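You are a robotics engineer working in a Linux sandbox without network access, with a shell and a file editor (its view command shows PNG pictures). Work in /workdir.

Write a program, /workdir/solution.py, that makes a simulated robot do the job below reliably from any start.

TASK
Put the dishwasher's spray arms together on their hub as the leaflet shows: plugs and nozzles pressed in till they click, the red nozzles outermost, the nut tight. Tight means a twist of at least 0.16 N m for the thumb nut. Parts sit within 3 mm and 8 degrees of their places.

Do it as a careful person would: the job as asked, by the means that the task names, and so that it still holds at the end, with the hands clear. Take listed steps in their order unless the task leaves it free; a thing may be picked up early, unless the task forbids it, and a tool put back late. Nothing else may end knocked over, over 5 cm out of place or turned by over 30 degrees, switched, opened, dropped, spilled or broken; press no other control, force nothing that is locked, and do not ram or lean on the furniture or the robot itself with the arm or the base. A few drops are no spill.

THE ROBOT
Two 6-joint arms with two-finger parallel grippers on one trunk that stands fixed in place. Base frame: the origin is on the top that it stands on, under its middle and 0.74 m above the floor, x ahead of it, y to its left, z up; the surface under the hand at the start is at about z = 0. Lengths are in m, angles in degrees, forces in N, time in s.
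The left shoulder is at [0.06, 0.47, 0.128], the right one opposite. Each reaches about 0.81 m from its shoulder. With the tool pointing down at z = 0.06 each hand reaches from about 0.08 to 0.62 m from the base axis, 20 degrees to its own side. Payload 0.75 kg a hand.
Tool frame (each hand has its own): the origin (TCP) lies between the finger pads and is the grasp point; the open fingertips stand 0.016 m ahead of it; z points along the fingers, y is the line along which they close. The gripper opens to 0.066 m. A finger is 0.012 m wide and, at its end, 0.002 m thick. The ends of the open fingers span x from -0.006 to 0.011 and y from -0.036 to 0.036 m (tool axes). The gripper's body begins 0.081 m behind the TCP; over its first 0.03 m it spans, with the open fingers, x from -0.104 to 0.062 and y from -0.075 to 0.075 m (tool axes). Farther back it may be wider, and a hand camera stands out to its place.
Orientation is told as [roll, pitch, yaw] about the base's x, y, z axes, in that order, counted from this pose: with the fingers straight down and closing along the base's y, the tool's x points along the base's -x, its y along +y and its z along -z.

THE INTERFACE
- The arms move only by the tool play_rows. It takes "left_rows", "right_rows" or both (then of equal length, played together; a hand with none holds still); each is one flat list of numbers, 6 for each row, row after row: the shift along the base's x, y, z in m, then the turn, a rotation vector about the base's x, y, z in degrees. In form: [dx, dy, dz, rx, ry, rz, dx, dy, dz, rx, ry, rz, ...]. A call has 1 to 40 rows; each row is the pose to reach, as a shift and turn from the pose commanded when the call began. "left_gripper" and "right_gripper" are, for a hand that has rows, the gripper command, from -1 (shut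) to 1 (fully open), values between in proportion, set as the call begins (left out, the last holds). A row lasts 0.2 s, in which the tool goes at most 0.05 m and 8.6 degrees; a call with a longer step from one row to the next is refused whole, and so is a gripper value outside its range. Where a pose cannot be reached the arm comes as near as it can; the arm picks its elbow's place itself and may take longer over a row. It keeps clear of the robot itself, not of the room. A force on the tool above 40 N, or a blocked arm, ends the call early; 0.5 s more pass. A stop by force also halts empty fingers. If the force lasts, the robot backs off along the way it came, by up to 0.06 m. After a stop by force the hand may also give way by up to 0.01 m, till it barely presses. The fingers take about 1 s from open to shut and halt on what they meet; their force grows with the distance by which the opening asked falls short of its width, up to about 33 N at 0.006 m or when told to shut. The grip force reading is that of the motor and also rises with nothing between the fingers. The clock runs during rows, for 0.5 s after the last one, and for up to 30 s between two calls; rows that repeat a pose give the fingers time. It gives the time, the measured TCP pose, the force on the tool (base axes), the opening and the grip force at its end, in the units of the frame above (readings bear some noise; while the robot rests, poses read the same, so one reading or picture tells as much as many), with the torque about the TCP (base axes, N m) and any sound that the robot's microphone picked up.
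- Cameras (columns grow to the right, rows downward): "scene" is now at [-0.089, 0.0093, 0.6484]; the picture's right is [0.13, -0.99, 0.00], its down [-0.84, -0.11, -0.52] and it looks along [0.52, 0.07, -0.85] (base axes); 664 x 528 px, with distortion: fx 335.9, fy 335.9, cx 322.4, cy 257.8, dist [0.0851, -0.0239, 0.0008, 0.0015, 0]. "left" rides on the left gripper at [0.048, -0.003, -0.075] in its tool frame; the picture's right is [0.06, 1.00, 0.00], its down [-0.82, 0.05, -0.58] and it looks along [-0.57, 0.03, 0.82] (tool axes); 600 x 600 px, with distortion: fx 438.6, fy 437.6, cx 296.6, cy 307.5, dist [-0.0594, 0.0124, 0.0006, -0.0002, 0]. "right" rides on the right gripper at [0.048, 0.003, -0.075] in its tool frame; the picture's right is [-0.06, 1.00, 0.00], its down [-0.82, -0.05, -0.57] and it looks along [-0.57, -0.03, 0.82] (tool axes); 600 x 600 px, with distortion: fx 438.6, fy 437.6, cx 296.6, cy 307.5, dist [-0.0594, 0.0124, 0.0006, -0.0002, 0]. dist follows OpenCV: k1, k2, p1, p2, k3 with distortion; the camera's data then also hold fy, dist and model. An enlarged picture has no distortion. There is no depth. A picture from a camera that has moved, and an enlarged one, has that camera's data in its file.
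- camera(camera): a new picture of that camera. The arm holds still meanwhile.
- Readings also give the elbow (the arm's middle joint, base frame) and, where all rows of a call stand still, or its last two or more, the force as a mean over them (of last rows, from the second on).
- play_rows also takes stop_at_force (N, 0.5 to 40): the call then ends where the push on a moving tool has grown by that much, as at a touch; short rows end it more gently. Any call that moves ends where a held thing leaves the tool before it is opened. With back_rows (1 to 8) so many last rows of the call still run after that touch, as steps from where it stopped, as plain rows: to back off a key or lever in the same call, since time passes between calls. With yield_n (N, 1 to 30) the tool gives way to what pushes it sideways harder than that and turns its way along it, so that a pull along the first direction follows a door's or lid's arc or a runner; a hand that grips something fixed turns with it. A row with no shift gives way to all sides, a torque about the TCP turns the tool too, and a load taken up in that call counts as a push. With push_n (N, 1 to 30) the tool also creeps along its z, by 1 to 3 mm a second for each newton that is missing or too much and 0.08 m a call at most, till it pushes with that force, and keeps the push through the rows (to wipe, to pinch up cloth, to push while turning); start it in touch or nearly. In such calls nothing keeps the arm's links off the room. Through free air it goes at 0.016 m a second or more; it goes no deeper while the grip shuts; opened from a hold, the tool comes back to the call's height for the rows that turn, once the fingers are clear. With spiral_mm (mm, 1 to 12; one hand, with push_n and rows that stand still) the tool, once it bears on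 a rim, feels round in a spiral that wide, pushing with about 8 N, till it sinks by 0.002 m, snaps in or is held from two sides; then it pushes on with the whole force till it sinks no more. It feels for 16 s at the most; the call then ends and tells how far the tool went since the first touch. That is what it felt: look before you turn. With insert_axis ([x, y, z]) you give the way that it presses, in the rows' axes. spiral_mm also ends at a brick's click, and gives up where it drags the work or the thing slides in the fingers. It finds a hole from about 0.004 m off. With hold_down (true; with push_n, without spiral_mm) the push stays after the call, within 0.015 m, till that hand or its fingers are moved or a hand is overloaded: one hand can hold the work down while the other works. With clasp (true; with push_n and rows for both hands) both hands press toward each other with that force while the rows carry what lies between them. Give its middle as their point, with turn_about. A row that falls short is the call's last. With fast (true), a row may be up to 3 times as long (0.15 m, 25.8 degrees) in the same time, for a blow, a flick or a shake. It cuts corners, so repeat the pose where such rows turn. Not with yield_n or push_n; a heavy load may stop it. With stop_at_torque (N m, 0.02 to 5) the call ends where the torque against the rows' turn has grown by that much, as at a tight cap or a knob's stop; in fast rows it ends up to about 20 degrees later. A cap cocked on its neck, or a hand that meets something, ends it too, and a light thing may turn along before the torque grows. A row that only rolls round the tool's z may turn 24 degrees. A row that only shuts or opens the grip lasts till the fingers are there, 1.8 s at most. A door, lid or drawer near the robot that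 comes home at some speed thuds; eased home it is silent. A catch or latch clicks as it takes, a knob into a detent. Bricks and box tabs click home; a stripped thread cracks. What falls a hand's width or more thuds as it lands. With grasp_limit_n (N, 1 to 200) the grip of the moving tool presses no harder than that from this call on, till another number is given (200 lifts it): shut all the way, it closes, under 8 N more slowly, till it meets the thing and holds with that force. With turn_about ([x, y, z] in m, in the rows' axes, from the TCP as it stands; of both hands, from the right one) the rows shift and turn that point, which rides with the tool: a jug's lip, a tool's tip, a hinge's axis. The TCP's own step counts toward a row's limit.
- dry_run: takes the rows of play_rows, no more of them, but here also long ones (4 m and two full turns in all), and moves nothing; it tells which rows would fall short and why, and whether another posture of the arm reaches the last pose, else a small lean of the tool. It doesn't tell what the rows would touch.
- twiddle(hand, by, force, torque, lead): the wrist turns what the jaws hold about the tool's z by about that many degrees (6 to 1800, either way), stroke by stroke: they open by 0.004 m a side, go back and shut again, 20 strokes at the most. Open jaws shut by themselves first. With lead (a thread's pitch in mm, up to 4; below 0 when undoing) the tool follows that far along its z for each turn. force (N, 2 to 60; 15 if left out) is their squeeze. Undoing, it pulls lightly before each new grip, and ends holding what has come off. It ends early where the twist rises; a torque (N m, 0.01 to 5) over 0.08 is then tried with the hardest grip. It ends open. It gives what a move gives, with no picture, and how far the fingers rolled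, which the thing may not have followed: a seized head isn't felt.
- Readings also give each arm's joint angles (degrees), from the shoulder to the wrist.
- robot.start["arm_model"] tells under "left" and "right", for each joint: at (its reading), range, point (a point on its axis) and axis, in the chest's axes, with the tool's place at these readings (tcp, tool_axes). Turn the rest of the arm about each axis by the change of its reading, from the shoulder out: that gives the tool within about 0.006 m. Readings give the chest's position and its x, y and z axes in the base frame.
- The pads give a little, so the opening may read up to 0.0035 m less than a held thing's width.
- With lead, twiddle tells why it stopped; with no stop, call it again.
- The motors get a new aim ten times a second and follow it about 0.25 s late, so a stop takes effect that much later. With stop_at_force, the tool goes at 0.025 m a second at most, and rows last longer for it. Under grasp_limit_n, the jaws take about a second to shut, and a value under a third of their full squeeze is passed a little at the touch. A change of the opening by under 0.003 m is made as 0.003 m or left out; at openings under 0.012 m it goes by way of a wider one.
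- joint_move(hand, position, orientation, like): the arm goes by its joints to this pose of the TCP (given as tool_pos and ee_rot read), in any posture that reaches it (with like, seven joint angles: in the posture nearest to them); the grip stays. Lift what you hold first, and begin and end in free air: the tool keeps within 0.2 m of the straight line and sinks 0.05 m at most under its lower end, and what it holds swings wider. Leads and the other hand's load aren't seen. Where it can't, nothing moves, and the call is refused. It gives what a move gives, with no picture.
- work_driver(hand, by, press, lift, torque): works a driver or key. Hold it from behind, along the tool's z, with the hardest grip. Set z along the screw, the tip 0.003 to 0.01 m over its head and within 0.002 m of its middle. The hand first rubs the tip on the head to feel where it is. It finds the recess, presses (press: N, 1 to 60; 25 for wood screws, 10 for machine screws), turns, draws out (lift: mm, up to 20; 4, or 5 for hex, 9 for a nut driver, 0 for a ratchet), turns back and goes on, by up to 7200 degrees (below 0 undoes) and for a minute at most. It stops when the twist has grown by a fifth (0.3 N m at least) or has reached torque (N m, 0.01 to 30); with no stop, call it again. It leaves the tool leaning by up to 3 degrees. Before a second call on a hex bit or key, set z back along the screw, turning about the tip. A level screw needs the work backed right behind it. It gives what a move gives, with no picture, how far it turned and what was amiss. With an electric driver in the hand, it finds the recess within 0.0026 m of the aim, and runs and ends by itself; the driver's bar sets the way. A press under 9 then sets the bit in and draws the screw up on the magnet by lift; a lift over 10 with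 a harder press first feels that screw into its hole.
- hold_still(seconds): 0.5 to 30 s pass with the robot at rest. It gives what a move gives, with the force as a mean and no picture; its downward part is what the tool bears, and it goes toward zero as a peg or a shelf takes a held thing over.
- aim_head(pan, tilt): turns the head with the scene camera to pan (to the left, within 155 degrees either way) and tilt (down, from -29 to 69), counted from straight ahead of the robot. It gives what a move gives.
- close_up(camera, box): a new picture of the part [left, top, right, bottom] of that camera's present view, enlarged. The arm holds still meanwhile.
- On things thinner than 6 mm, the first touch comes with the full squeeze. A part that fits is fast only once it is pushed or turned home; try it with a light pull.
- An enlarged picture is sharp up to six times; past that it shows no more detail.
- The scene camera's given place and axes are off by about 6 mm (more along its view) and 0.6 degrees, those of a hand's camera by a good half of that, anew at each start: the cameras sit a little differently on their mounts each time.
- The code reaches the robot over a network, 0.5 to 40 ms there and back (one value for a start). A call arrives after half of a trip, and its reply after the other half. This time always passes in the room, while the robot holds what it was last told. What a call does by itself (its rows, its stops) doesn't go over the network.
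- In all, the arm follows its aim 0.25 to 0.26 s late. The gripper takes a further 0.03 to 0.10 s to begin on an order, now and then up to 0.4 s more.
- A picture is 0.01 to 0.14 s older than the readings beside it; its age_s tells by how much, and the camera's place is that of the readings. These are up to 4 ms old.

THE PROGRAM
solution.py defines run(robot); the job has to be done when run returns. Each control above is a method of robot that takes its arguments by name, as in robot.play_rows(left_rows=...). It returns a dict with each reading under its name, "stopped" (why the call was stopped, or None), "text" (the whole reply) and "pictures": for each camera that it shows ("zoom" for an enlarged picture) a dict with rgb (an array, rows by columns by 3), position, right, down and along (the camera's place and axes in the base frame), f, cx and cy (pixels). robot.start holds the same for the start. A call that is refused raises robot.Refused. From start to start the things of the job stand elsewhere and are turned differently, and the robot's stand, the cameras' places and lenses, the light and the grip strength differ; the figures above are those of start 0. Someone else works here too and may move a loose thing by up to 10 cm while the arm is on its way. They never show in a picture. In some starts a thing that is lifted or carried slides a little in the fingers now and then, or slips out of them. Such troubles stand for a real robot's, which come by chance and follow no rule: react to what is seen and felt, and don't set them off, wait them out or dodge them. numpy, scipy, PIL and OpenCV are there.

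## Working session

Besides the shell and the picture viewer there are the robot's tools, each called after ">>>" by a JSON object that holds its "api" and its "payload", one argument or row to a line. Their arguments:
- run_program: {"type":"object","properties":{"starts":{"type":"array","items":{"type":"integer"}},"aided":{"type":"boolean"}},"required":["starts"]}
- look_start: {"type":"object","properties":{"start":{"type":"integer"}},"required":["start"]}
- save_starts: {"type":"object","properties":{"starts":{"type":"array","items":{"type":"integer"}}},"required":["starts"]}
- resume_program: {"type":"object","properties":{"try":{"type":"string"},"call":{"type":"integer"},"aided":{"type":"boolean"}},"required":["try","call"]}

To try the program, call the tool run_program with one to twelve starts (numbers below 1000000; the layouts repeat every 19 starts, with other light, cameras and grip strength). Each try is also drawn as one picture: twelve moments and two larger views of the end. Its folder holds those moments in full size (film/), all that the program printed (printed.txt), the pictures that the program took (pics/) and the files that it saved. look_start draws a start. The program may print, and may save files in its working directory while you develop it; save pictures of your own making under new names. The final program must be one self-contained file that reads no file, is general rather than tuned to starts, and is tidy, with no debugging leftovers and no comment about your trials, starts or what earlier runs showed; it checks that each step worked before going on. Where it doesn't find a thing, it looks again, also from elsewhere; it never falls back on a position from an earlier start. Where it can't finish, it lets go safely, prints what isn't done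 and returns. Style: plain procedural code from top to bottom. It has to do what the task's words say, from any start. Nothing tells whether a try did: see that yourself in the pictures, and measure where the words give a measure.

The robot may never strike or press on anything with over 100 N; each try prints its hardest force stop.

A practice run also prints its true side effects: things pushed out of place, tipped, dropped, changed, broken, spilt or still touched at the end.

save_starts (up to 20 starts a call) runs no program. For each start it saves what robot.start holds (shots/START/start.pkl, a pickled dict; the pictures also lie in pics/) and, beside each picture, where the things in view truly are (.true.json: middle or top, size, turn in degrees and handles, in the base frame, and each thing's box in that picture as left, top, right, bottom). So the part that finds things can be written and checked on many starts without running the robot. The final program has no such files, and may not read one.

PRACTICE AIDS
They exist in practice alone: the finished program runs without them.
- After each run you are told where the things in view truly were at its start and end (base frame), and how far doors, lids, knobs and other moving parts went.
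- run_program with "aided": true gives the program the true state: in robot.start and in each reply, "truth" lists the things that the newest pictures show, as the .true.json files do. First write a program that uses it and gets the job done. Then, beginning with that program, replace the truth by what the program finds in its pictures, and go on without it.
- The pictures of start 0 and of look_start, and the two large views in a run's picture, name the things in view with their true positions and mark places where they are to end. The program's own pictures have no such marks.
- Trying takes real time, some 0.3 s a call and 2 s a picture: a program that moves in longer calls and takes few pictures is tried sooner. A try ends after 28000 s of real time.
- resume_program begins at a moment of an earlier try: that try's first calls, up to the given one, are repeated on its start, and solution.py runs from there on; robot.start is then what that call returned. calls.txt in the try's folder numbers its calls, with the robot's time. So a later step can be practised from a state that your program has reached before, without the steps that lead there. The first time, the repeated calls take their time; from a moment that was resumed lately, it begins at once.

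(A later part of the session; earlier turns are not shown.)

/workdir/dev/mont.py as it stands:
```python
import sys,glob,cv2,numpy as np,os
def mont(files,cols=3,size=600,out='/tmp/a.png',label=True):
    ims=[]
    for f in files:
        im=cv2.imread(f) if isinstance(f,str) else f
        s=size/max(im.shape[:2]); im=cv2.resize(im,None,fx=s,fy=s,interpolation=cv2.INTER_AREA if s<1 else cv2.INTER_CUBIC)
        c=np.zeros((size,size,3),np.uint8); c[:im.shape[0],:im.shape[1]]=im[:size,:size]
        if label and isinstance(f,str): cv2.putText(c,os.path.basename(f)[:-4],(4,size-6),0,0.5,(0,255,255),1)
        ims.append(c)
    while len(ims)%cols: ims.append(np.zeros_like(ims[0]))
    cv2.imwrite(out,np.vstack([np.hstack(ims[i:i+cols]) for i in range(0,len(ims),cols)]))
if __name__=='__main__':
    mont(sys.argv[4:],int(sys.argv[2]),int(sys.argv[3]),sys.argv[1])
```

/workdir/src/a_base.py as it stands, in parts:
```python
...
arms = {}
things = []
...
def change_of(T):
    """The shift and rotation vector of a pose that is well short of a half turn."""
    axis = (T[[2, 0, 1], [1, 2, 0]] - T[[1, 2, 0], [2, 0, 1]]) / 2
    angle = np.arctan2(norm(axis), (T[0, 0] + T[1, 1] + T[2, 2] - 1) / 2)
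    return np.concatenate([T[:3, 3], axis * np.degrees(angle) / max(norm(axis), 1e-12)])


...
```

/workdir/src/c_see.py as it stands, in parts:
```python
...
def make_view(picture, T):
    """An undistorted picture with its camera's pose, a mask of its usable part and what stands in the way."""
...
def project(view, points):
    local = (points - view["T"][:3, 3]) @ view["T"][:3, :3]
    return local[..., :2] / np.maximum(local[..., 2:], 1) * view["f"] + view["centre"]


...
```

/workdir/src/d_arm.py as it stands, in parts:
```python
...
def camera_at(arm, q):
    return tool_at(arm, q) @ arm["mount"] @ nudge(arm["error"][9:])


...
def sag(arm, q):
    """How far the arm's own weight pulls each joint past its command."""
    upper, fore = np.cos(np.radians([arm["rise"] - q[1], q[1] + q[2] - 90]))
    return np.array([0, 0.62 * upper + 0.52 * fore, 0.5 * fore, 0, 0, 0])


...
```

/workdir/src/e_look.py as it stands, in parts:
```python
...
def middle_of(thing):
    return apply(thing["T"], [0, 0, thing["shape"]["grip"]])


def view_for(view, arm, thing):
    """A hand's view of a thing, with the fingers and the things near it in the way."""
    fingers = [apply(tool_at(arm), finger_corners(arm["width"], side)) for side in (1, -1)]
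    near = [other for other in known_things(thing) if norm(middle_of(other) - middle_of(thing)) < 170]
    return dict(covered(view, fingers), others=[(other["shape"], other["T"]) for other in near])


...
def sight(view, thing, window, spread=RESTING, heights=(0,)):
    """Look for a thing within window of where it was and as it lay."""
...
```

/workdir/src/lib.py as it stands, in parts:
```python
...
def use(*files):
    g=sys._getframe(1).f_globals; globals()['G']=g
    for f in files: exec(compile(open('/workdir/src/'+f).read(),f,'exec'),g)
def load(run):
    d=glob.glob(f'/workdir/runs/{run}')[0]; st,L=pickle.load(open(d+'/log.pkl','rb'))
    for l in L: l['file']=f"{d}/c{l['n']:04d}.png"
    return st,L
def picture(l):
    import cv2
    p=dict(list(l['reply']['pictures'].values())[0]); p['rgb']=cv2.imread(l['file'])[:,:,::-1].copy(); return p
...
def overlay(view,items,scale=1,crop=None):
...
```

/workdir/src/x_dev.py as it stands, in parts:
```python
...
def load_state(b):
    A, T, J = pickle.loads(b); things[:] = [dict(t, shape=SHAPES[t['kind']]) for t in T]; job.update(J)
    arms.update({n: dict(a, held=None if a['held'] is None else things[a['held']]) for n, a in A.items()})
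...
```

>>> {"api": "run_program", "payload": {
  "starts": [0,6,13],
  "aided": true
}}

```text
start 0: the program ran to its end; ended at 214 s after 111 calls; force stops 0; side effects: none; picture: runs/012_start0/film.png
truly, at the start (base frame, m): spray arm hub middle [0.319, 0.113, 0.073], turned -174.0 degrees; bearing ring middle [0.259, 0.286, 0.01], turned -92.0 degrees; wide wash arm middle [0.335, 0.447, 0.019], turned -2.0 degrees; spacer bush middle [0.398, 0.28, 0.015], turned 166.0 degrees; narrow rinse arm middle [0.332, 0.362, 0.016], turned -2.0 degrees; flush plug middle [0.438, -0.138, 0.017], turned -84.0 degrees; flush plug middle [0.446, -0.218, 0.017], turned -84.0 degrees; white nozzle middle [0.254, -0.157, 0.018], turned -84.0 degrees; white nozzle middle [0.262, -0.237, 0.018], turned -84.0 degrees; white nozzle middle [0.36, -0.307, 0.018], turned -84.0 degrees; white nozzle middle [0.344, -0.148, 0.018], turned -84.0 degrees; red nozzle middle [0.261, -0.369, 0.014], turned -179.0 degrees; red nozzle middle [0.352, -0.228, 0.018], turned -84.0 degrees; thumb nut middle [0.455, -0.297, 0.015], turned -84.0 degrees; nozzle tray middle [0.362, -0.231, 0.007], turned -84.0 degrees; spray arm tray middle [0.332, 0.372, 0.006], turned -92.0 degrees
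truly, at the end (base frame, m): spray arm hub middle [0.319, 0.113, 0.073], turned -174.0 degrees; bearing ring middle [0.259, 0.286, 0.01], turned -92.0 degrees; wide wash arm middle [0.335, 0.447, 0.019], turned -2.0 degrees; spacer bush middle [0.398, 0.28, 0.015], turned 166.0 degrees; narrow rinse arm middle [0.332, 0.362, 0.016], turned -2.0 degrees; flush plug middle [0.438, -0.138, 0.017], turned -84.0 degrees; flush plug middle [0.446, -0.218, 0.017], turned -84.0 degrees; white nozzle middle [0.254, -0.157, 0.018], turned -84.0 degrees; white nozzle middle [0.262, -0.237, 0.018], turned -84.0 degrees; white nozzle middle [0.36, -0.307, 0.018], turned -84.0 degrees; white nozzle middle [0.344, -0.148, 0.018], turned -84.0 degrees; red nozzle middle [0.261, -0.369, 0.014], turned -179.0 degrees; red nozzle middle [0.352, -0.228, 0.018], turned -84.0 degrees; thumb nut middle [0.455, -0.297, 0.015], turned -84.0 degrees; blue t-shirt middle [0.478, -0.507, 0.049], its own corners (two of the hem, then the upper outer ends) [[0.596, -0.51, 0.007], [0.453, -0.521, 0.006], [0.593, -0.442, 0.006], [0.551, -0.571, 0.006]], the middle of its top edge [0.341, -0.484, 0.009], 12% lying open; laundry basket middle [0.475, -0.504, 0.04], turned -90.0 degrees
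 miss [ 0.03 -1.23  0.45] q [ 0.29 -0.27  0.34 -0.43 -0.72  0.83]
wide arm 0 miss [ 0.48 -0.2   0.12] q [-0.14  0.26 -0.29  0.25  0.29 -0.23]
wide arm 32 miss [-0.93  0.05 -0.85] q [ 0.26  0.05  0.04 -0.49  0.21  0.36]
wide arm 10 miss [1.09 0.22 0.26] q [-0.27  0.17 -0.19  0.28 -0.   -0.36]
narrow arm 0 miss [-0.85 -1.2   0.47] q [ 0.19 -0.28  0.21  0.15 -0.18 -0.02]
narrow arm 32 miss [ 0.26  1.2  -1.79] q [-0.25  0.47 -0.   -0.07 -0.08 -0.06]
narrow arm 10 miss [-0.51 -0.63  1.39] q [ 0.31 -0.29 -0.01 -0.24  0.14  0.62]
ring 0 miss [ 0.14 -0.8   0.92] q [-0.28 -0.08 -0.12  0.55  0.06 -0.9 ]
ring 32 miss [ 0.63  2.1  -1.54] q [-0.09  0.11  0.18 -0.83 -0.1   0.84]
ring 10 miss [-1.63 -1.76  0.46] q [ 0.41 -0.11  0.02  0.19 -0.05 -0.09]
spacer 0 miss [ 1.04 -0.15  0.52] q [-0.25  0.1  -0.25  0.37  0.1  -0.32]
spacer 32 miss [-1.64  0.94 -1.52] q [ 0.39 -0.05  0.27 -1.68  0.06  2.19]
spacer 10 miss [ 0.99 -1.12  1.45] q [-0.03 -0.02 -0.25  0.21  0.02 -0.07]
right True [ -0.07   0.05  -0.2   -1.4   -1.97   1.42 -13.06  -2.1    1.1    2.35  -1.07   4.18   0.31  -0.04   0.28] [2. 1. 1. 1. 2. 2. 2. 2. 2. 2. 3. 2. 1. 3. 2. 4. 6. 7. 2. 1. 1. 1. 1. 5. 4. 5. 4. 1. 1. 1. 6. 4. 2. 1. 2.]
hub 25 miss [-1.69  0.39 -4.8 ] q [-0.05  0.3   0.26 -0.33 -0.07 -0.25]
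hub 32 miss [0.66 0.06 0.46] q [-0.16  0.04 -0.14  0.75  0.07 -0.49]
hub 25 miss [ 1.1  -0.22  1.04] q [ 0.19  0.01 -0.19 -0.26  0.08 -0.24]
nut 0 miss [-0.1  -0.48  3.78] q [-0.18 -0.57  0.1   0.49  0.08 -0.29]
nut 32 miss [ 0.37 -1.3  -1.64] q [ 0.17  0.2   0.12  0.11 -0.26  0.  ]
nut 10 miss [-0.21  2.19  1.37] q [-0.02  0.01 -0.31 -0.63  0.32  0.47]
plug 0 miss [-0.34 -0.33  1.  ] q [-0.24 -0.42  0.47  0.56 -0.43 -0.66]
plug 32 miss [ 0.48 -0.66 -1.73] q [ 0.1   0.3  -0.08  0.04  0.05  0.31]
plug 10 miss [-0.13  1.11  1.58] q [ 0.09 -0.06 -0.22 -0.53  0.22  0.51]
red nozzle 0 miss [ 0.06 -0.49 -0.53] q [-0.12  0.06  0.03  0.35  0.   -0.46]
red nozzle 32 miss [-0.42 -0.91 -1.17] q [ 0.06  0.05  0.16  0.07 -0.06 -0.1 ]
red nozzle 10 miss [0.6  0.36 0.98] q [ 0.06  0.13 -0.39 -0.1   0.42  0.23]
red nozzle 0 miss [ 0.5  -0.57 -0.28] q [ 0.13 -0.09  0.14  0.08 -0.26 -0.42]
red nozzle 10 miss [-0.38  1.08  0.35] q [-0.23  0.05 -0.12 -0.08  0.17  0.09]
white nozzle 0 miss [-0.22  1.02  0.79] q [-0.16 -0.09 -0.02  0.11 -0.1   0.09]
white nozzle 32 miss [-0.97 -1.89 -1.55] q [ 0.12 -0.05  0.26 -0.14  0.15  0.06]
white nozzle 10 miss [0.99 0.24 0.53] q [ 0.01 -0.07  0.04  0.15 -0.27  0.14]
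calls 111 sim 213.5 real 218

start 6: the program ran to its end; ended at 206 s after 109 calls; force stops 0; side effects: none; picture: runs/012_start6/film.png
truly, at the start (base frame, m): spray arm hub middle [0.27, -0.067, 0.073], turned 130.0 degrees; bearing ring middle [0.244, 0.135, 0.01], turned -94.0 degrees; wide wash arm middle [0.324, 0.293, 0.019], turned -4.0 degrees; spacer bush middle [0.438, 0.125, 0.015], turned 120.0 degrees; narrow rinse arm middle [0.319, 0.209, 0.016], turned -4.0 degrees; flush plug middle [0.419, -0.274, 0.017], turned -81.0 degrees; flush plug middle [0.433, -0.353, 0.017], turned -81.0 degrees; white nozzle middle [0.237, -0.305, 0.018], turned -81.0 degrees; white nozzle middle [0.25, -0.383, 0.018], turned -81.0 degrees; white nozzle middle [0.352, -0.448, 0.018], turned -81.0 degrees; white nozzle middle [0.326, -0.29, 0.018], turned -81.0 degrees; red nozzle middle [0.248, -0.508, 0.014], turned -162.0 degrees; red nozzle middle [0.339, -0.369, 0.018], turned -81.0 degrees; thumb nut middle [0.446, -0.432, 0.015], turned -81.0 degrees; nozzle tray middle [0.35, -0.372, 0.007], turned -81.0 degrees; blue t-shirt middle [0.478, -0.657, 0.049], its own corners (two of the hem, then the upper outer ends) [[0.596, -0.66, 0.007], [0.453, -0.671, 0.006], [0.593, -0.592, 0.006], [0.551, -0.721, 0.006]], the middle of its top edge [0.341, -0.634, 0.009], 12% lying open
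truly, at the end (base frame, m): spray arm hub middle [0.27, -0.067, 0.073], turned 130.0 degrees; bearing ring middle [0.244, 0.135, 0.01], turned -94.0 degrees; wide wash arm middle [0.324, 0.293, 0.019], turned -4.0 degrees; spacer bush middle [0.438, 0.125, 0.015], turned 120.0 degrees; narrow rinse arm middle [0.319, 0.209, 0.016], turned -4.0 degrees; flush plug middle [0.419, -0.274, 0.017], turned -81.0 degrees; flush plug middle [0.433, -0.353, 0.017], turned -81.0 degrees; white nozzle middle [0.237, -0.305, 0.018], turned -81.0 degrees; white nozzle middle [0.25, -0.383, 0.018], turned -81.0 degrees; white nozzle middle [0.352, -0.448, 0.018], turned -81.0 degrees; white nozzle middle [0.326, -0.29, 0.018], turned -81.0 degrees; red nozzle middle [0.248, -0.508, 0.014], turned -162.0 degrees; red nozzle middle [0.339, -0.369, 0.018], turned -81.0 degrees; thumb nut middle [0.446, -0.432, 0.015], turned -81.0 degrees; nozzle tray middle [0.35, -0.372, 0.007], turned -81.0 degrees; blue t-shirt middle [0.478, -0.657, 0.049], its own corners (two of the hem, then the upper outer ends) [[0.596, -0.66, 0.007], [0.453, -0.671, 0.006], [0.593, -0.592, 0.006], [0.551, -0.721, 0.006]], the middle of its top edge [0.341, -0.634, 0.009], 12% lying open
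 -0.16 -0.36  0.34]
wide arm 0 miss [ 0.11 -0.51  2.13] q [-0.11 -0.43  0.02  0.3  -0.01 -0.41]
  [36] STOP stopped in row 10 (left hand): the arm was blocked (upper arm on something outside); the commanded pose is now the measured one
wide arm 32 miss [ 9.43 -4.26 36.44] q [ -0.49   3.27 -13.09   0.7   18.69  -1.3 ]
wide arm 10 miss [ 4.87 -2.88  6.99] q [ 1.09  0.46 -1.96 -2.05  1.68  2.4 ]
narrow arm 0 miss [ 4.77 -2.45  6.5 ] q [-0.65 -0.6  -0.6   0.72 -0.21 -0.99]
narrow arm 32 miss [-0.69 -2.44  1.15] q [ 0.83 -0.08  0.01 -1.66 -0.35  2.28]
narrow arm 10 miss [1.12 1.36 2.25] q [ 0.35  0.32 -0.99 -1.25  1.65  1.23]
ring 0 miss [ 2.84 -2.35  4.38] q [-0.69 -0.57 -0.16  0.94 -0.49 -1.3 ]
ring 32 miss [0.02 0.68 0.6 ] q [-0.17 -0.19 -0.    0.49  0.25 -0.87]
ring 10 miss [ 0.39 -0.83  0.6 ] q [ 1.03  0.52 -0.85 -2.15  1.1   2.17]
spacer 0 miss [ 3.98 -0.34  4.23] q [-0.56 -0.8   0.53  0.69 -1.33 -0.78]
spacer 32 miss [ 1.46 -2.05  0.64] q [ 0.03  0.29 -0.48  0.23  0.07 -0.41]
spacer 10 miss [1.76 0.55 2.14] q [ 0.66  0.54 -1.38 -2.14  1.65  1.83]
right True [-0.48 -0.1   0.34  0.78  1.11 -3.03 18.39  2.45  1.06  3.01 -0.13 -1.83  0.2   0.05 -0.25] [1. 1. 1. 1. 1. 1. 1. 1. 1. 1. 2. 3. 2. 3. 3. 7. 7. 9. 2. 5. 2. 2. 4. 4. 4. 1. 2. 6. 5. 6. 2. 1. 1. 3. 1.]
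hub 0 miss [ 1.11 -1.08 -0.32] q [ 0.37 -0.1   0.21 -0.37 -0.13  0.33]
hub 32 miss [-0.14  1.3  -2.35] q [-0.06  0.64 -0.4  -0.14  0.37  0.22]
hub 10 miss [ 0.78 -1.21  0.73] q [ 0.01 -0.35  0.37  0.34 -0.32 -0.34]
nut 0 miss [ 0.97 -2.09  0.83] q [ 0.33 -0.01 -0.17 -0.    0.07  0.33]
nut 32 miss [-2.16  2.06 -1.75] q [-0.28 -0.11  0.49 -0.5  -0.32  0.26]
nut 10 miss [ 0.88 -1.96  0.11] q [-0.02  0.1  -0.14  0.7  -0.01 -0.67]
plug 0 miss [-0.38  2.27  2.17] q [-0.06 -0.17 -0.21 -0.5   0.17  0.04]
plug 32 miss [-0.68 -1.33 -1.03] q [ 0.41  0.02  0.07 -1.22  0.23  2.11]
plug 10 miss [0.94 0.37 0.21] q [-0.22  0.06 -0.1   0.51 -0.14 -0.6 ]
red nozzle 0 miss [-0.08  1.06 -1.85] q [ 0.1   0.31  0.08 -0.45 -0.29  0.01]
red nozzle 32 miss [-1.13  0.52 -0.32] q [-0.17 -0.06 -0.   -0.08  0.3   0.03]
red nozzle 10 miss [ 0.03 -1.34  0.83] q [-0.04 -0.32  0.15  0.48 -0.08 -0.15]
red nozzle 0 miss [ 1.58 -0.54  0.72] q [ 0.    0.21 -0.3   0.05 -0.01 -0.35]
red nozzle 10 miss [-1.68  0.76 -1.77] q [-0.25 -0.39  0.58  0.18 -0.3  -0.01]
white nozzle 0 miss [1.33 2.07 0.35] q [ 0.19  0.49 -0.51 -0.42  0.09  0.57]
white nozzle 10 miss [ 0.06 -1.15  1.01] q [-0.04 -0.16 -0.12  0.35  0.39 -0.52]
calls 109 sim 206.0 real 216

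start 13: the program ran to its end; ended at 216 s after 111 calls; force stops 0; side effects: none; picture: runs/012_start13/film.png
truly, at the start (base frame, m): spray arm hub middle [0.309, 0.037, 0.073], turned -87.0 degrees; bearing ring middle [0.27, 0.243, 0.01], turned -87.0 degrees; wide wash arm middle [0.333, 0.409, 0.019], turned 3.0 degrees; spacer bush middle [0.391, 0.267, 0.015], turned 19.0 degrees; narrow rinse arm middle [0.337, 0.324, 0.016], turned 3.0 degrees; flush plug middle [0.43, -0.168, 0.017], turned -79.0 degrees; flush plug middle [0.446, -0.247, 0.017], turned -79.0 degrees; white nozzle middle [0.248, -0.205, 0.018], turned -79.0 degrees; white nozzle middle [0.264, -0.284, 0.018], turned -79.0 degrees; white nozzle middle [0.368, -0.344, 0.018], turned -79.0 degrees; white nozzle middle [0.337, -0.187, 0.018], turned -79.0 degrees; red nozzle middle [0.235, -0.383, 0.014], turned 84.0 degrees; red nozzle middle [0.353, -0.266, 0.018], turned -79.0 degrees; thumb nut middle [0.462, -0.325, 0.015], turned -79.0 degrees; nozzle tray middle [0.363, -0.269, 0.007], turned -79.0 degrees; spray arm tray middle [0.336, 0.334, 0.006], turned -87.0 degrees
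truly, at the end (base frame, m): spray arm hub middle [0.309, 0.037, 0.073], turned -87.0 degrees; bearing ring middle [0.27, 0.243, 0.01], turned -87.0 degrees; wide wash arm middle [0.333, 0.409, 0.019], turned 3.0 degrees; spacer bush middle [0.391, 0.267, 0.015], turned 19.0 degrees; narrow rinse arm middle [0.337, 0.324, 0.016], turned 3.0 degrees; flush plug middle [0.43, -0.168, 0.017], turned -79.0 degrees; flush plug middle [0.446, -0.247, 0.017], turned -79.0 degrees; white nozzle middle [0.248, -0.205, 0.018], turned -79.0 degrees; white nozzle middle [0.264, -0.284, 0.018], turned -79.0 degrees; white nozzle middle [0.368, -0.344, 0.018], turned -79.0 degrees; white nozzle middle [0.337, -0.187, 0.018], turned -79.0 degrees; red nozzle middle [0.235, -0.383, 0.014], turned 84.0 degrees; red nozzle middle [0.353, -0.266, 0.018], turned -79.0 degrees; thumb nut middle [0.462, -0.325, 0.015], turned -79.0 degrees; blue t-shirt middle [0.478, -0.556, 0.049], its own corners (two of the hem, then the upper outer ends) [[0.596, -0.56, 0.007], [0.453, -0.571, 0.006], [0.594, -0.492, 0.006], [0.552, -0.62, 0.006]], the middle of its top edge [0.341, -0.534, 0.009], 12% lying open; laundry basket middle [0.475, -0.554, 0.04], turned -90.0 degrees
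5  0.3 ]
hub 10 miss [1.02 0.49 1.12] q [-0.06  0.09 -0.36 -0.18  0.39  0.18]
wide arm 0 miss [-0.58  0.45 -0.89] q [-0.23  0.06  0.14  0.24 -0.07 -0.66]
wide arm 32 miss [-0.13 -1.49 -0.55] q [ 0.96  0.2   0.   -1.18 -0.1   1.96]
wide arm 10 miss [0.39 0.39 1.86] q [-0.41 -0.2  -0.22  0.47  0.33 -0.32]
narrow arm 0 miss [ 0.02 -0.87 -0.35] q [ 0.08  0.05  0.02  0.1  -0.15 -0.32]
narrow arm 32 miss [-0.83  1.37 -1.1 ] q [ 0.09 -0.02  0.13 -0.75  0.19  0.98]
narrow arm 10 miss [ 0.64 -0.53 -0.09] q [-0.32 -0.07  0.14  0.6  -0.45 -0.68]
ring 0 miss [-0.19 -1.51  0.88] q [ 0.24  0.16 -0.37 -0.02  0.32  0.21]
ring 32 miss [-0.59  1.69 -1.4 ] q [-0.25 -0.16  0.36  0.23 -0.12 -0.62]
ring 10 miss [ 1.16 -0.25 -0.27] q [ 0.15  0.17 -0.1  -0.51 -0.11  0.62]
spacer 0 miss [0.54 0.8  2.02] q [-0.41 -0.14 -0.22  0.51  0.38 -0.63]
spacer 32 miss [-1.48 -1.53 -0.6 ] q [ 0.62  0.03  0.07 -1.1   0.01  1.2 ]
spacer 10 miss [ 0.23 -0.27 -0.01] q [-0.25 -0.15  0.24  0.56 -0.45 -0.49]
right True [ 0.74 -0.79  1.21 -0.4  -1.1   1.04  3.01  5.77  2.08 -3.3  -1.07 -0.66 -0.47 -0.32  0.01] [2. 2. 2. 2. 2. 2. 2. 2. 2. 4. 4. 6. 4. 3. 4. 6. 6. 8. 2. 4. 2. 2. 1. 5. 3. 6. 5. 0. 1. 4. 7. 6. 3. 3. 3.]
hub 10 miss [-2.43  0.9  -1.94] q [-0.41 -0.    0.37  0.37 -0.24 -0.  ]
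hub 32 miss [0.6  1.22 2.09] q [ 0.03  0.12 -0.54 -0.1   0.33 -0.16]
hub 10 miss [ 3.63 -1.59 -0.56] q [ 0.36 -0.    0.12  0.13 -0.19 -0.06]
nut 0 miss [-0.67 -0.45  2.56] q [ 0.02 -0.57  0.33  0.03 -0.14 -0.19]
nut 32 miss [-0.83  0.87 -2.13] q [-0.21  0.29  0.05  0.19 -0.03 -0.11]
nut 10 miss [-0.43  1.27  0.79] q [ 0.02 -0.17  0.09 -0.48 -0.09  0.05]
plug 0 miss [-0.13  1.02  1.89] q [-0.33 -0.18 -0.11  0.44  0.11 -0.36]
plug 32 miss [ 1.95 -3.59 -1.58] q [ 0.78  0.43 -0.44 -0.79  0.74  1.12]
plug 10 miss [-0.47  0.24  0.17] q [-0.33 -0.2   0.29  0.64 -0.32 -0.73]
red nozzle 0 miss [-1.11  2.84 -0.13] q [-0.27 -0.06  0.1  -0.4  -0.33  0.26]
red nozzle 32 miss [ 0.15 -2.11 -1.98] q [ 0.34  0.29  0.01  0.05  0.21 -0.04]
red nozzle 10 miss [ 0.24 -0.12  1.15] q [-0.05 -0.07 -0.16  0.17  0.24  0.07]
red nozzle 0 miss [ 0.05 -0.59  0.51] q [-0.12 -0.36  0.14  0.28 -0.07 -0.21]
red nozzle 10 miss [ 0.42  1.13 -0.64] q [-0.02  0.4  -0.1  -0.27 -0.15  0.29]
white nozzle 0 miss [-0.19 -0.16  0.01] q [-0.04  0.03 -0.04  0.06  0.12 -0.05]
white nozzle 32 miss [ 1.04 -0.73 -0.82] q [ 0.6   0.38 -0.06 -0.59 -0.09  0.67]
white nozzle 10 miss [-0.8  -0.87  1.17] q [-0.31 -0.68  0.4   0.53 -0.19 -0.27]
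calls 111 sim 215.7 real 222
```

```bash
cd /workdir/src; cat >> lib.py <<'E'
def tracks(run):
    """(name, commanded joint path, q before, q after, log entry) for each play_rows call"""
    import numpy as np
    from scipy.spatial.transform import Rotation
    g=G; st,L=load(run); A=pickle.loads([l for l in L if l['state']][0]['state'])[0]; aim={}; out=[]; prev=st
    for l in L:
        r=l['reply']
        if l['call']=='joint_move': aim[l['kw']['hand']]=g['pose'](1000*np.array(l['kw']['position']),Rotation.from_euler('xyz',l['kw']['orientation'],degrees=True).as_matrix()@g['DOWN'])
        if l['call']=='play_rows':
            for n in A:
                if n+'_rows' in l['kw']:
                    R=np.reshape(l['kw'][n+'_rows'],(-1,6)); Ts=[aim[n]]+[g['pose'](aim[n][:3,3]+1000*x[:3],g['turn'](*x[3:])@aim[n][:3,:3]) for x in R]
                    out.append((n,np.array([g['inverse'](A[n],T) for T in Ts]),g['inverse'](A[n],g['read_pose'](prev,n)),g['inverse'](A[n],g['read_pose'](r,n)),l,A[n]))
                    aim[n]=g['read_pose'](r,n) if r['stopped'] else Ts[-1]
        if 'left_tool_pos' in r: prev=r
    return out
E
cat > t8.py <<'E'
from lib import *
use('a_base.py','b_shapes.py','c_see.py','d_arm.py','e_look.py'); np.set_printoptions(precision=2,suppress=True,linewidth=180)
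for run in ('012_start0','012_start6','012_start13'):
  tr=tracks(run)
  for n,C,q0,q1,l,a in tr:
    if l['reply']['stopped']: print('STOP at',q1,l['reply']['left_elbow'],l['reply']['left_contact_force'])
  for name in('left','right'):
    out=[]
    for j in range(6):
        X=[];Y=[]
        for n,C,q0,q1,l,a in tr:
            if n!=name or l['reply']['stopped']: continue
            d=np.diff(C[-4:,j])
            if not(np.all(d>0.02) or np.all(d<-0.02)) or abs(d.sum())<1.5: continue
            X.append([1,np.sign(d.sum()),d[-1]]); Y.append(q1[j]-C[-1,j]-sag(a,q1)[j])
        X,Y=np.array(X),np.array(Y); c=np.linalg.lstsq(X,Y,rcond=None)[0]; out.append(f"j{j} n{len(Y)} b{c[0]:+.2f} f{-c[1]:.2f} v{c[2]:+.2f} sd{(Y-X@c).std():.2f}")
    print(run[4:],name,' | '.join(out))
E
python3 t8.py
```

```text
start0 left j0 n10 b-0.01 f0.13 v-0.04 sd0.08 | j1 n22 b+0.03 f0.41 v+0.11 sd0.11 | j2 n24 b-0.03 f0.47 v+0.09 sd0.10 | j3 n8 b-0.04 f0.07 v-0.51 sd0.11 | j4 n23 b+0.02 f0.19 v+0.02 sd0.16 | j5 n8 b+0.01 f-0.01 v-0.14 sd0.12
start0 right j0 n9 b+0.00 f0.13 v-0.08 sd0.05 | j1 n22 b+0.03 f0.72 v+0.38 sd0.15 | j2 n24 b+0.04 f0.37 v-0.03 sd0.14 | j3 n8 b+0.03 f0.32 v-0.02 sd0.10 | j4 n23 b-0.02 f0.19 v-0.11 sd0.17 | j5 n9 b+0.04 f0.11 v+0.01 sd0.13
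STOP at [ 33.87 -29.58 141.4    0.69  41.75   0.98] [-0.02, 0.524, 0.4179] [-1.8, 1.8, -3.1]
start6 left j0 n9 b+0.04 f0.29 v+0.33 sd0.19 | j1 n23 b+0.02 f0.64 v-0.13 sd0.34 | j2 n25 b-0.23 f0.81 v+0.23 sd0.64 | j3 n8 b-0.05 f0.02 v-0.25 sd0.17 | j4 n24 b+0.06 f0.32 v-0.09 sd0.59 | j5 n8 b+0.11 f0.29 v-0.03 sd0.26
start6 right j0 n9 b-0.11 f0.04 v-0.41 sd0.13 | j1 n22 b+0.14 f0.43 v+0.13 sd0.15 | j2 n25 b-0.01 f0.55 v+0.01 sd0.17 | j3 n8 b-0.08 f0.15 v-0.31 sd0.35 | j4 n24 b+0.02 f0.33 v-0.07 sd0.17 | j5 n7 b-0.06 f0.54 v+0.06 sd0.30
start13 left j0 n10 b+0.05 f0.36 v+0.39 sd0.10 | j1 n22 b-0.02 f0.66 v+0.35 sd0.10 | j2 n24 b+0.09 f0.54 v+0.02 sd0.14 | j3 n8 b-0.06 f0.37 v+0.12 sd0.12 | j4 n25 b+0.01 f0.21 v-0.15 sd0.17 | j5 n9 b+0.02 f0.23 v+0.01 sd0.13
start13 right j0 n9 b+0.02 f0.08 v+0.02 sd0.06 | j1 n24 b+0.12 f0.71 v+0.24 sd0.25 | j2 n28 b+0.10 f0.38 v-0.54 sd0.20 | j3 n8 b+0.01 f0.06 v-0.29 sd0.09 | j4 n26 b-0.02 f0.29 v-0.04 sd0.20 | j5 n9 b-0.04 f0.53 v+0.40 sd0.18
```

```bash
cd /workdir/runs/012_start6; ls film; sed -n 33,42p calls.txt; python3 ../../dev/mont.py /tmp/a.png 3 640 $(ls film/* | sed -n '4,5p') c0006.png
```

```text
00_0s.png
01_5s.png
02_27s.png
03_40s.png
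04_57s.png
05_80s.png
06_94s.png
07_117s.png
08_133s.png
09_152s.png
10_189s.png
11_206s.png
33 52.2 s camera
34 57.0 s play_rows
35 57.0 s camera
36 59.4 s play_rows
37 59.4 s camera
38 63.1 s play_rows
39 63.1 s camera
40 67.9 s play_rows
41 67.9 s camera
42 70.9 s play_rows
```

View /tmp/a.png

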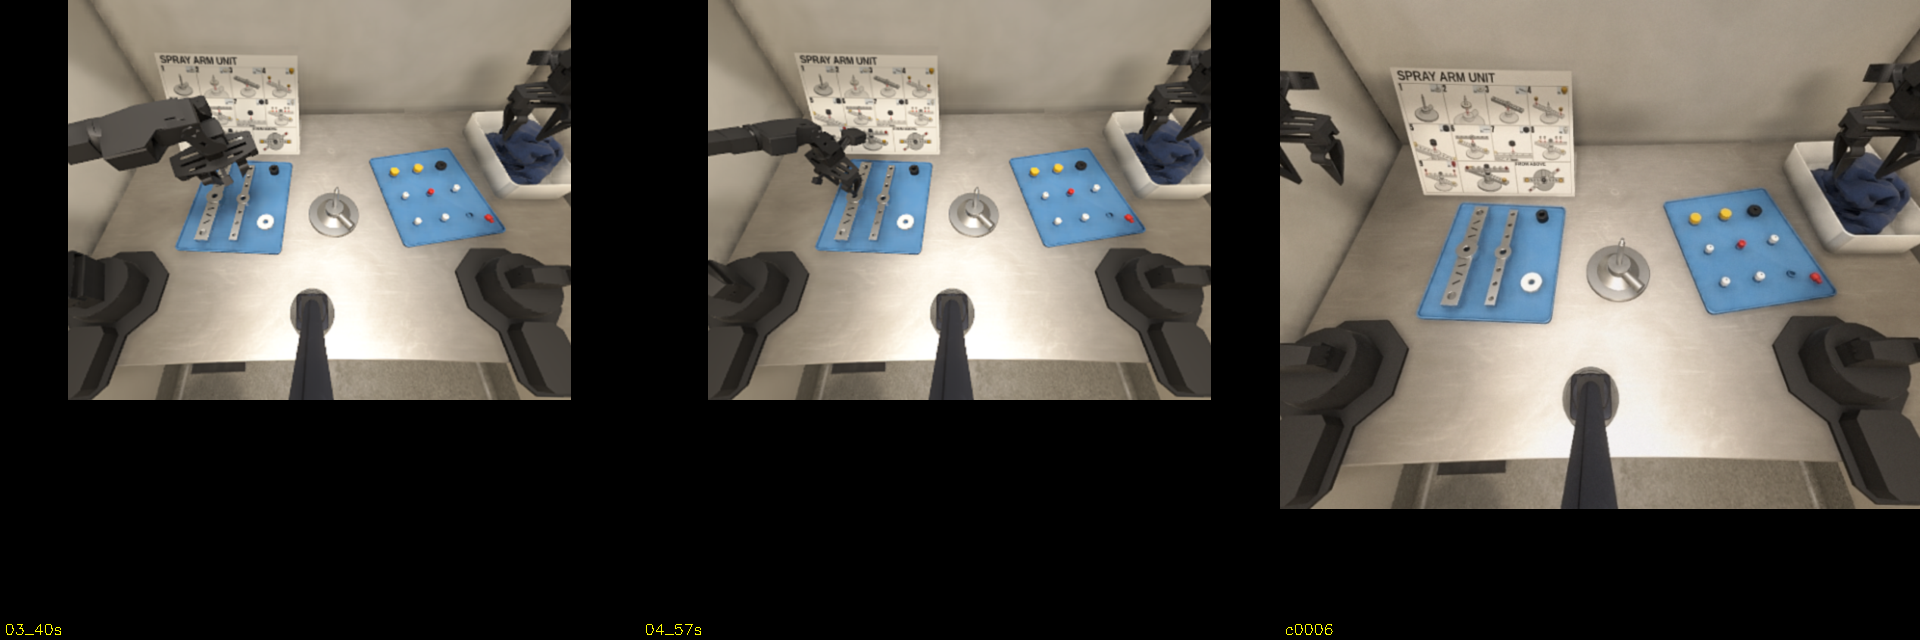

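```bash
cd /workdir/src; cat > t9.py <<'E'
from lib import *
use('a_base.py','b_shapes.py','c_see.py','d_arm.py','e_look.py','x_dev.py')
ims=[]; kinds=sys.argv[2].split(','); which=eval(sys.argv[3]); plain=len(sys.argv)>4
st,L=load(sys.argv[1]); cnt={}
for l in L:
    if l['state'] and isinstance(l['tag'],int):
        load_state(l['state']); t=things[l['tag']]; a=arms[l['kw']['camera']]; cnt[l['tag']]=cnt.get(l['tag'],-1)+1
        if t['kind'] not in kinds or cnt[l['tag']] not in which: continue
        v=view_for(make_view(picture(l),camera_at(a,a['q'])),a,t); m=sight(v,t,6)
        u=project(v,middle_of(dict(t,T=m['T']))); h=int(1.7*max(t['shape']['radius'],11)*v['f'][0]/norm(middle_of(t)-v['T'][:3,3]))
        im=overlay(v,[] if plain else [(t['shape'],m['T'])],6); x,y=(u*6).astype(int); ims.append(im[max(0,y-6*h):y+6*h,max(0,x-6*h):x+6*h])
        print(t['kind'],round(m['share'],2),change_of(inv(t['T'])@m['T']))
mont(ims,4,480)
E
python3 t9.py 012_start13 "plug,nut,red nozzle,white nozzle,spacer,ring" "(1,2)" | wc -l
```

```text
13
```

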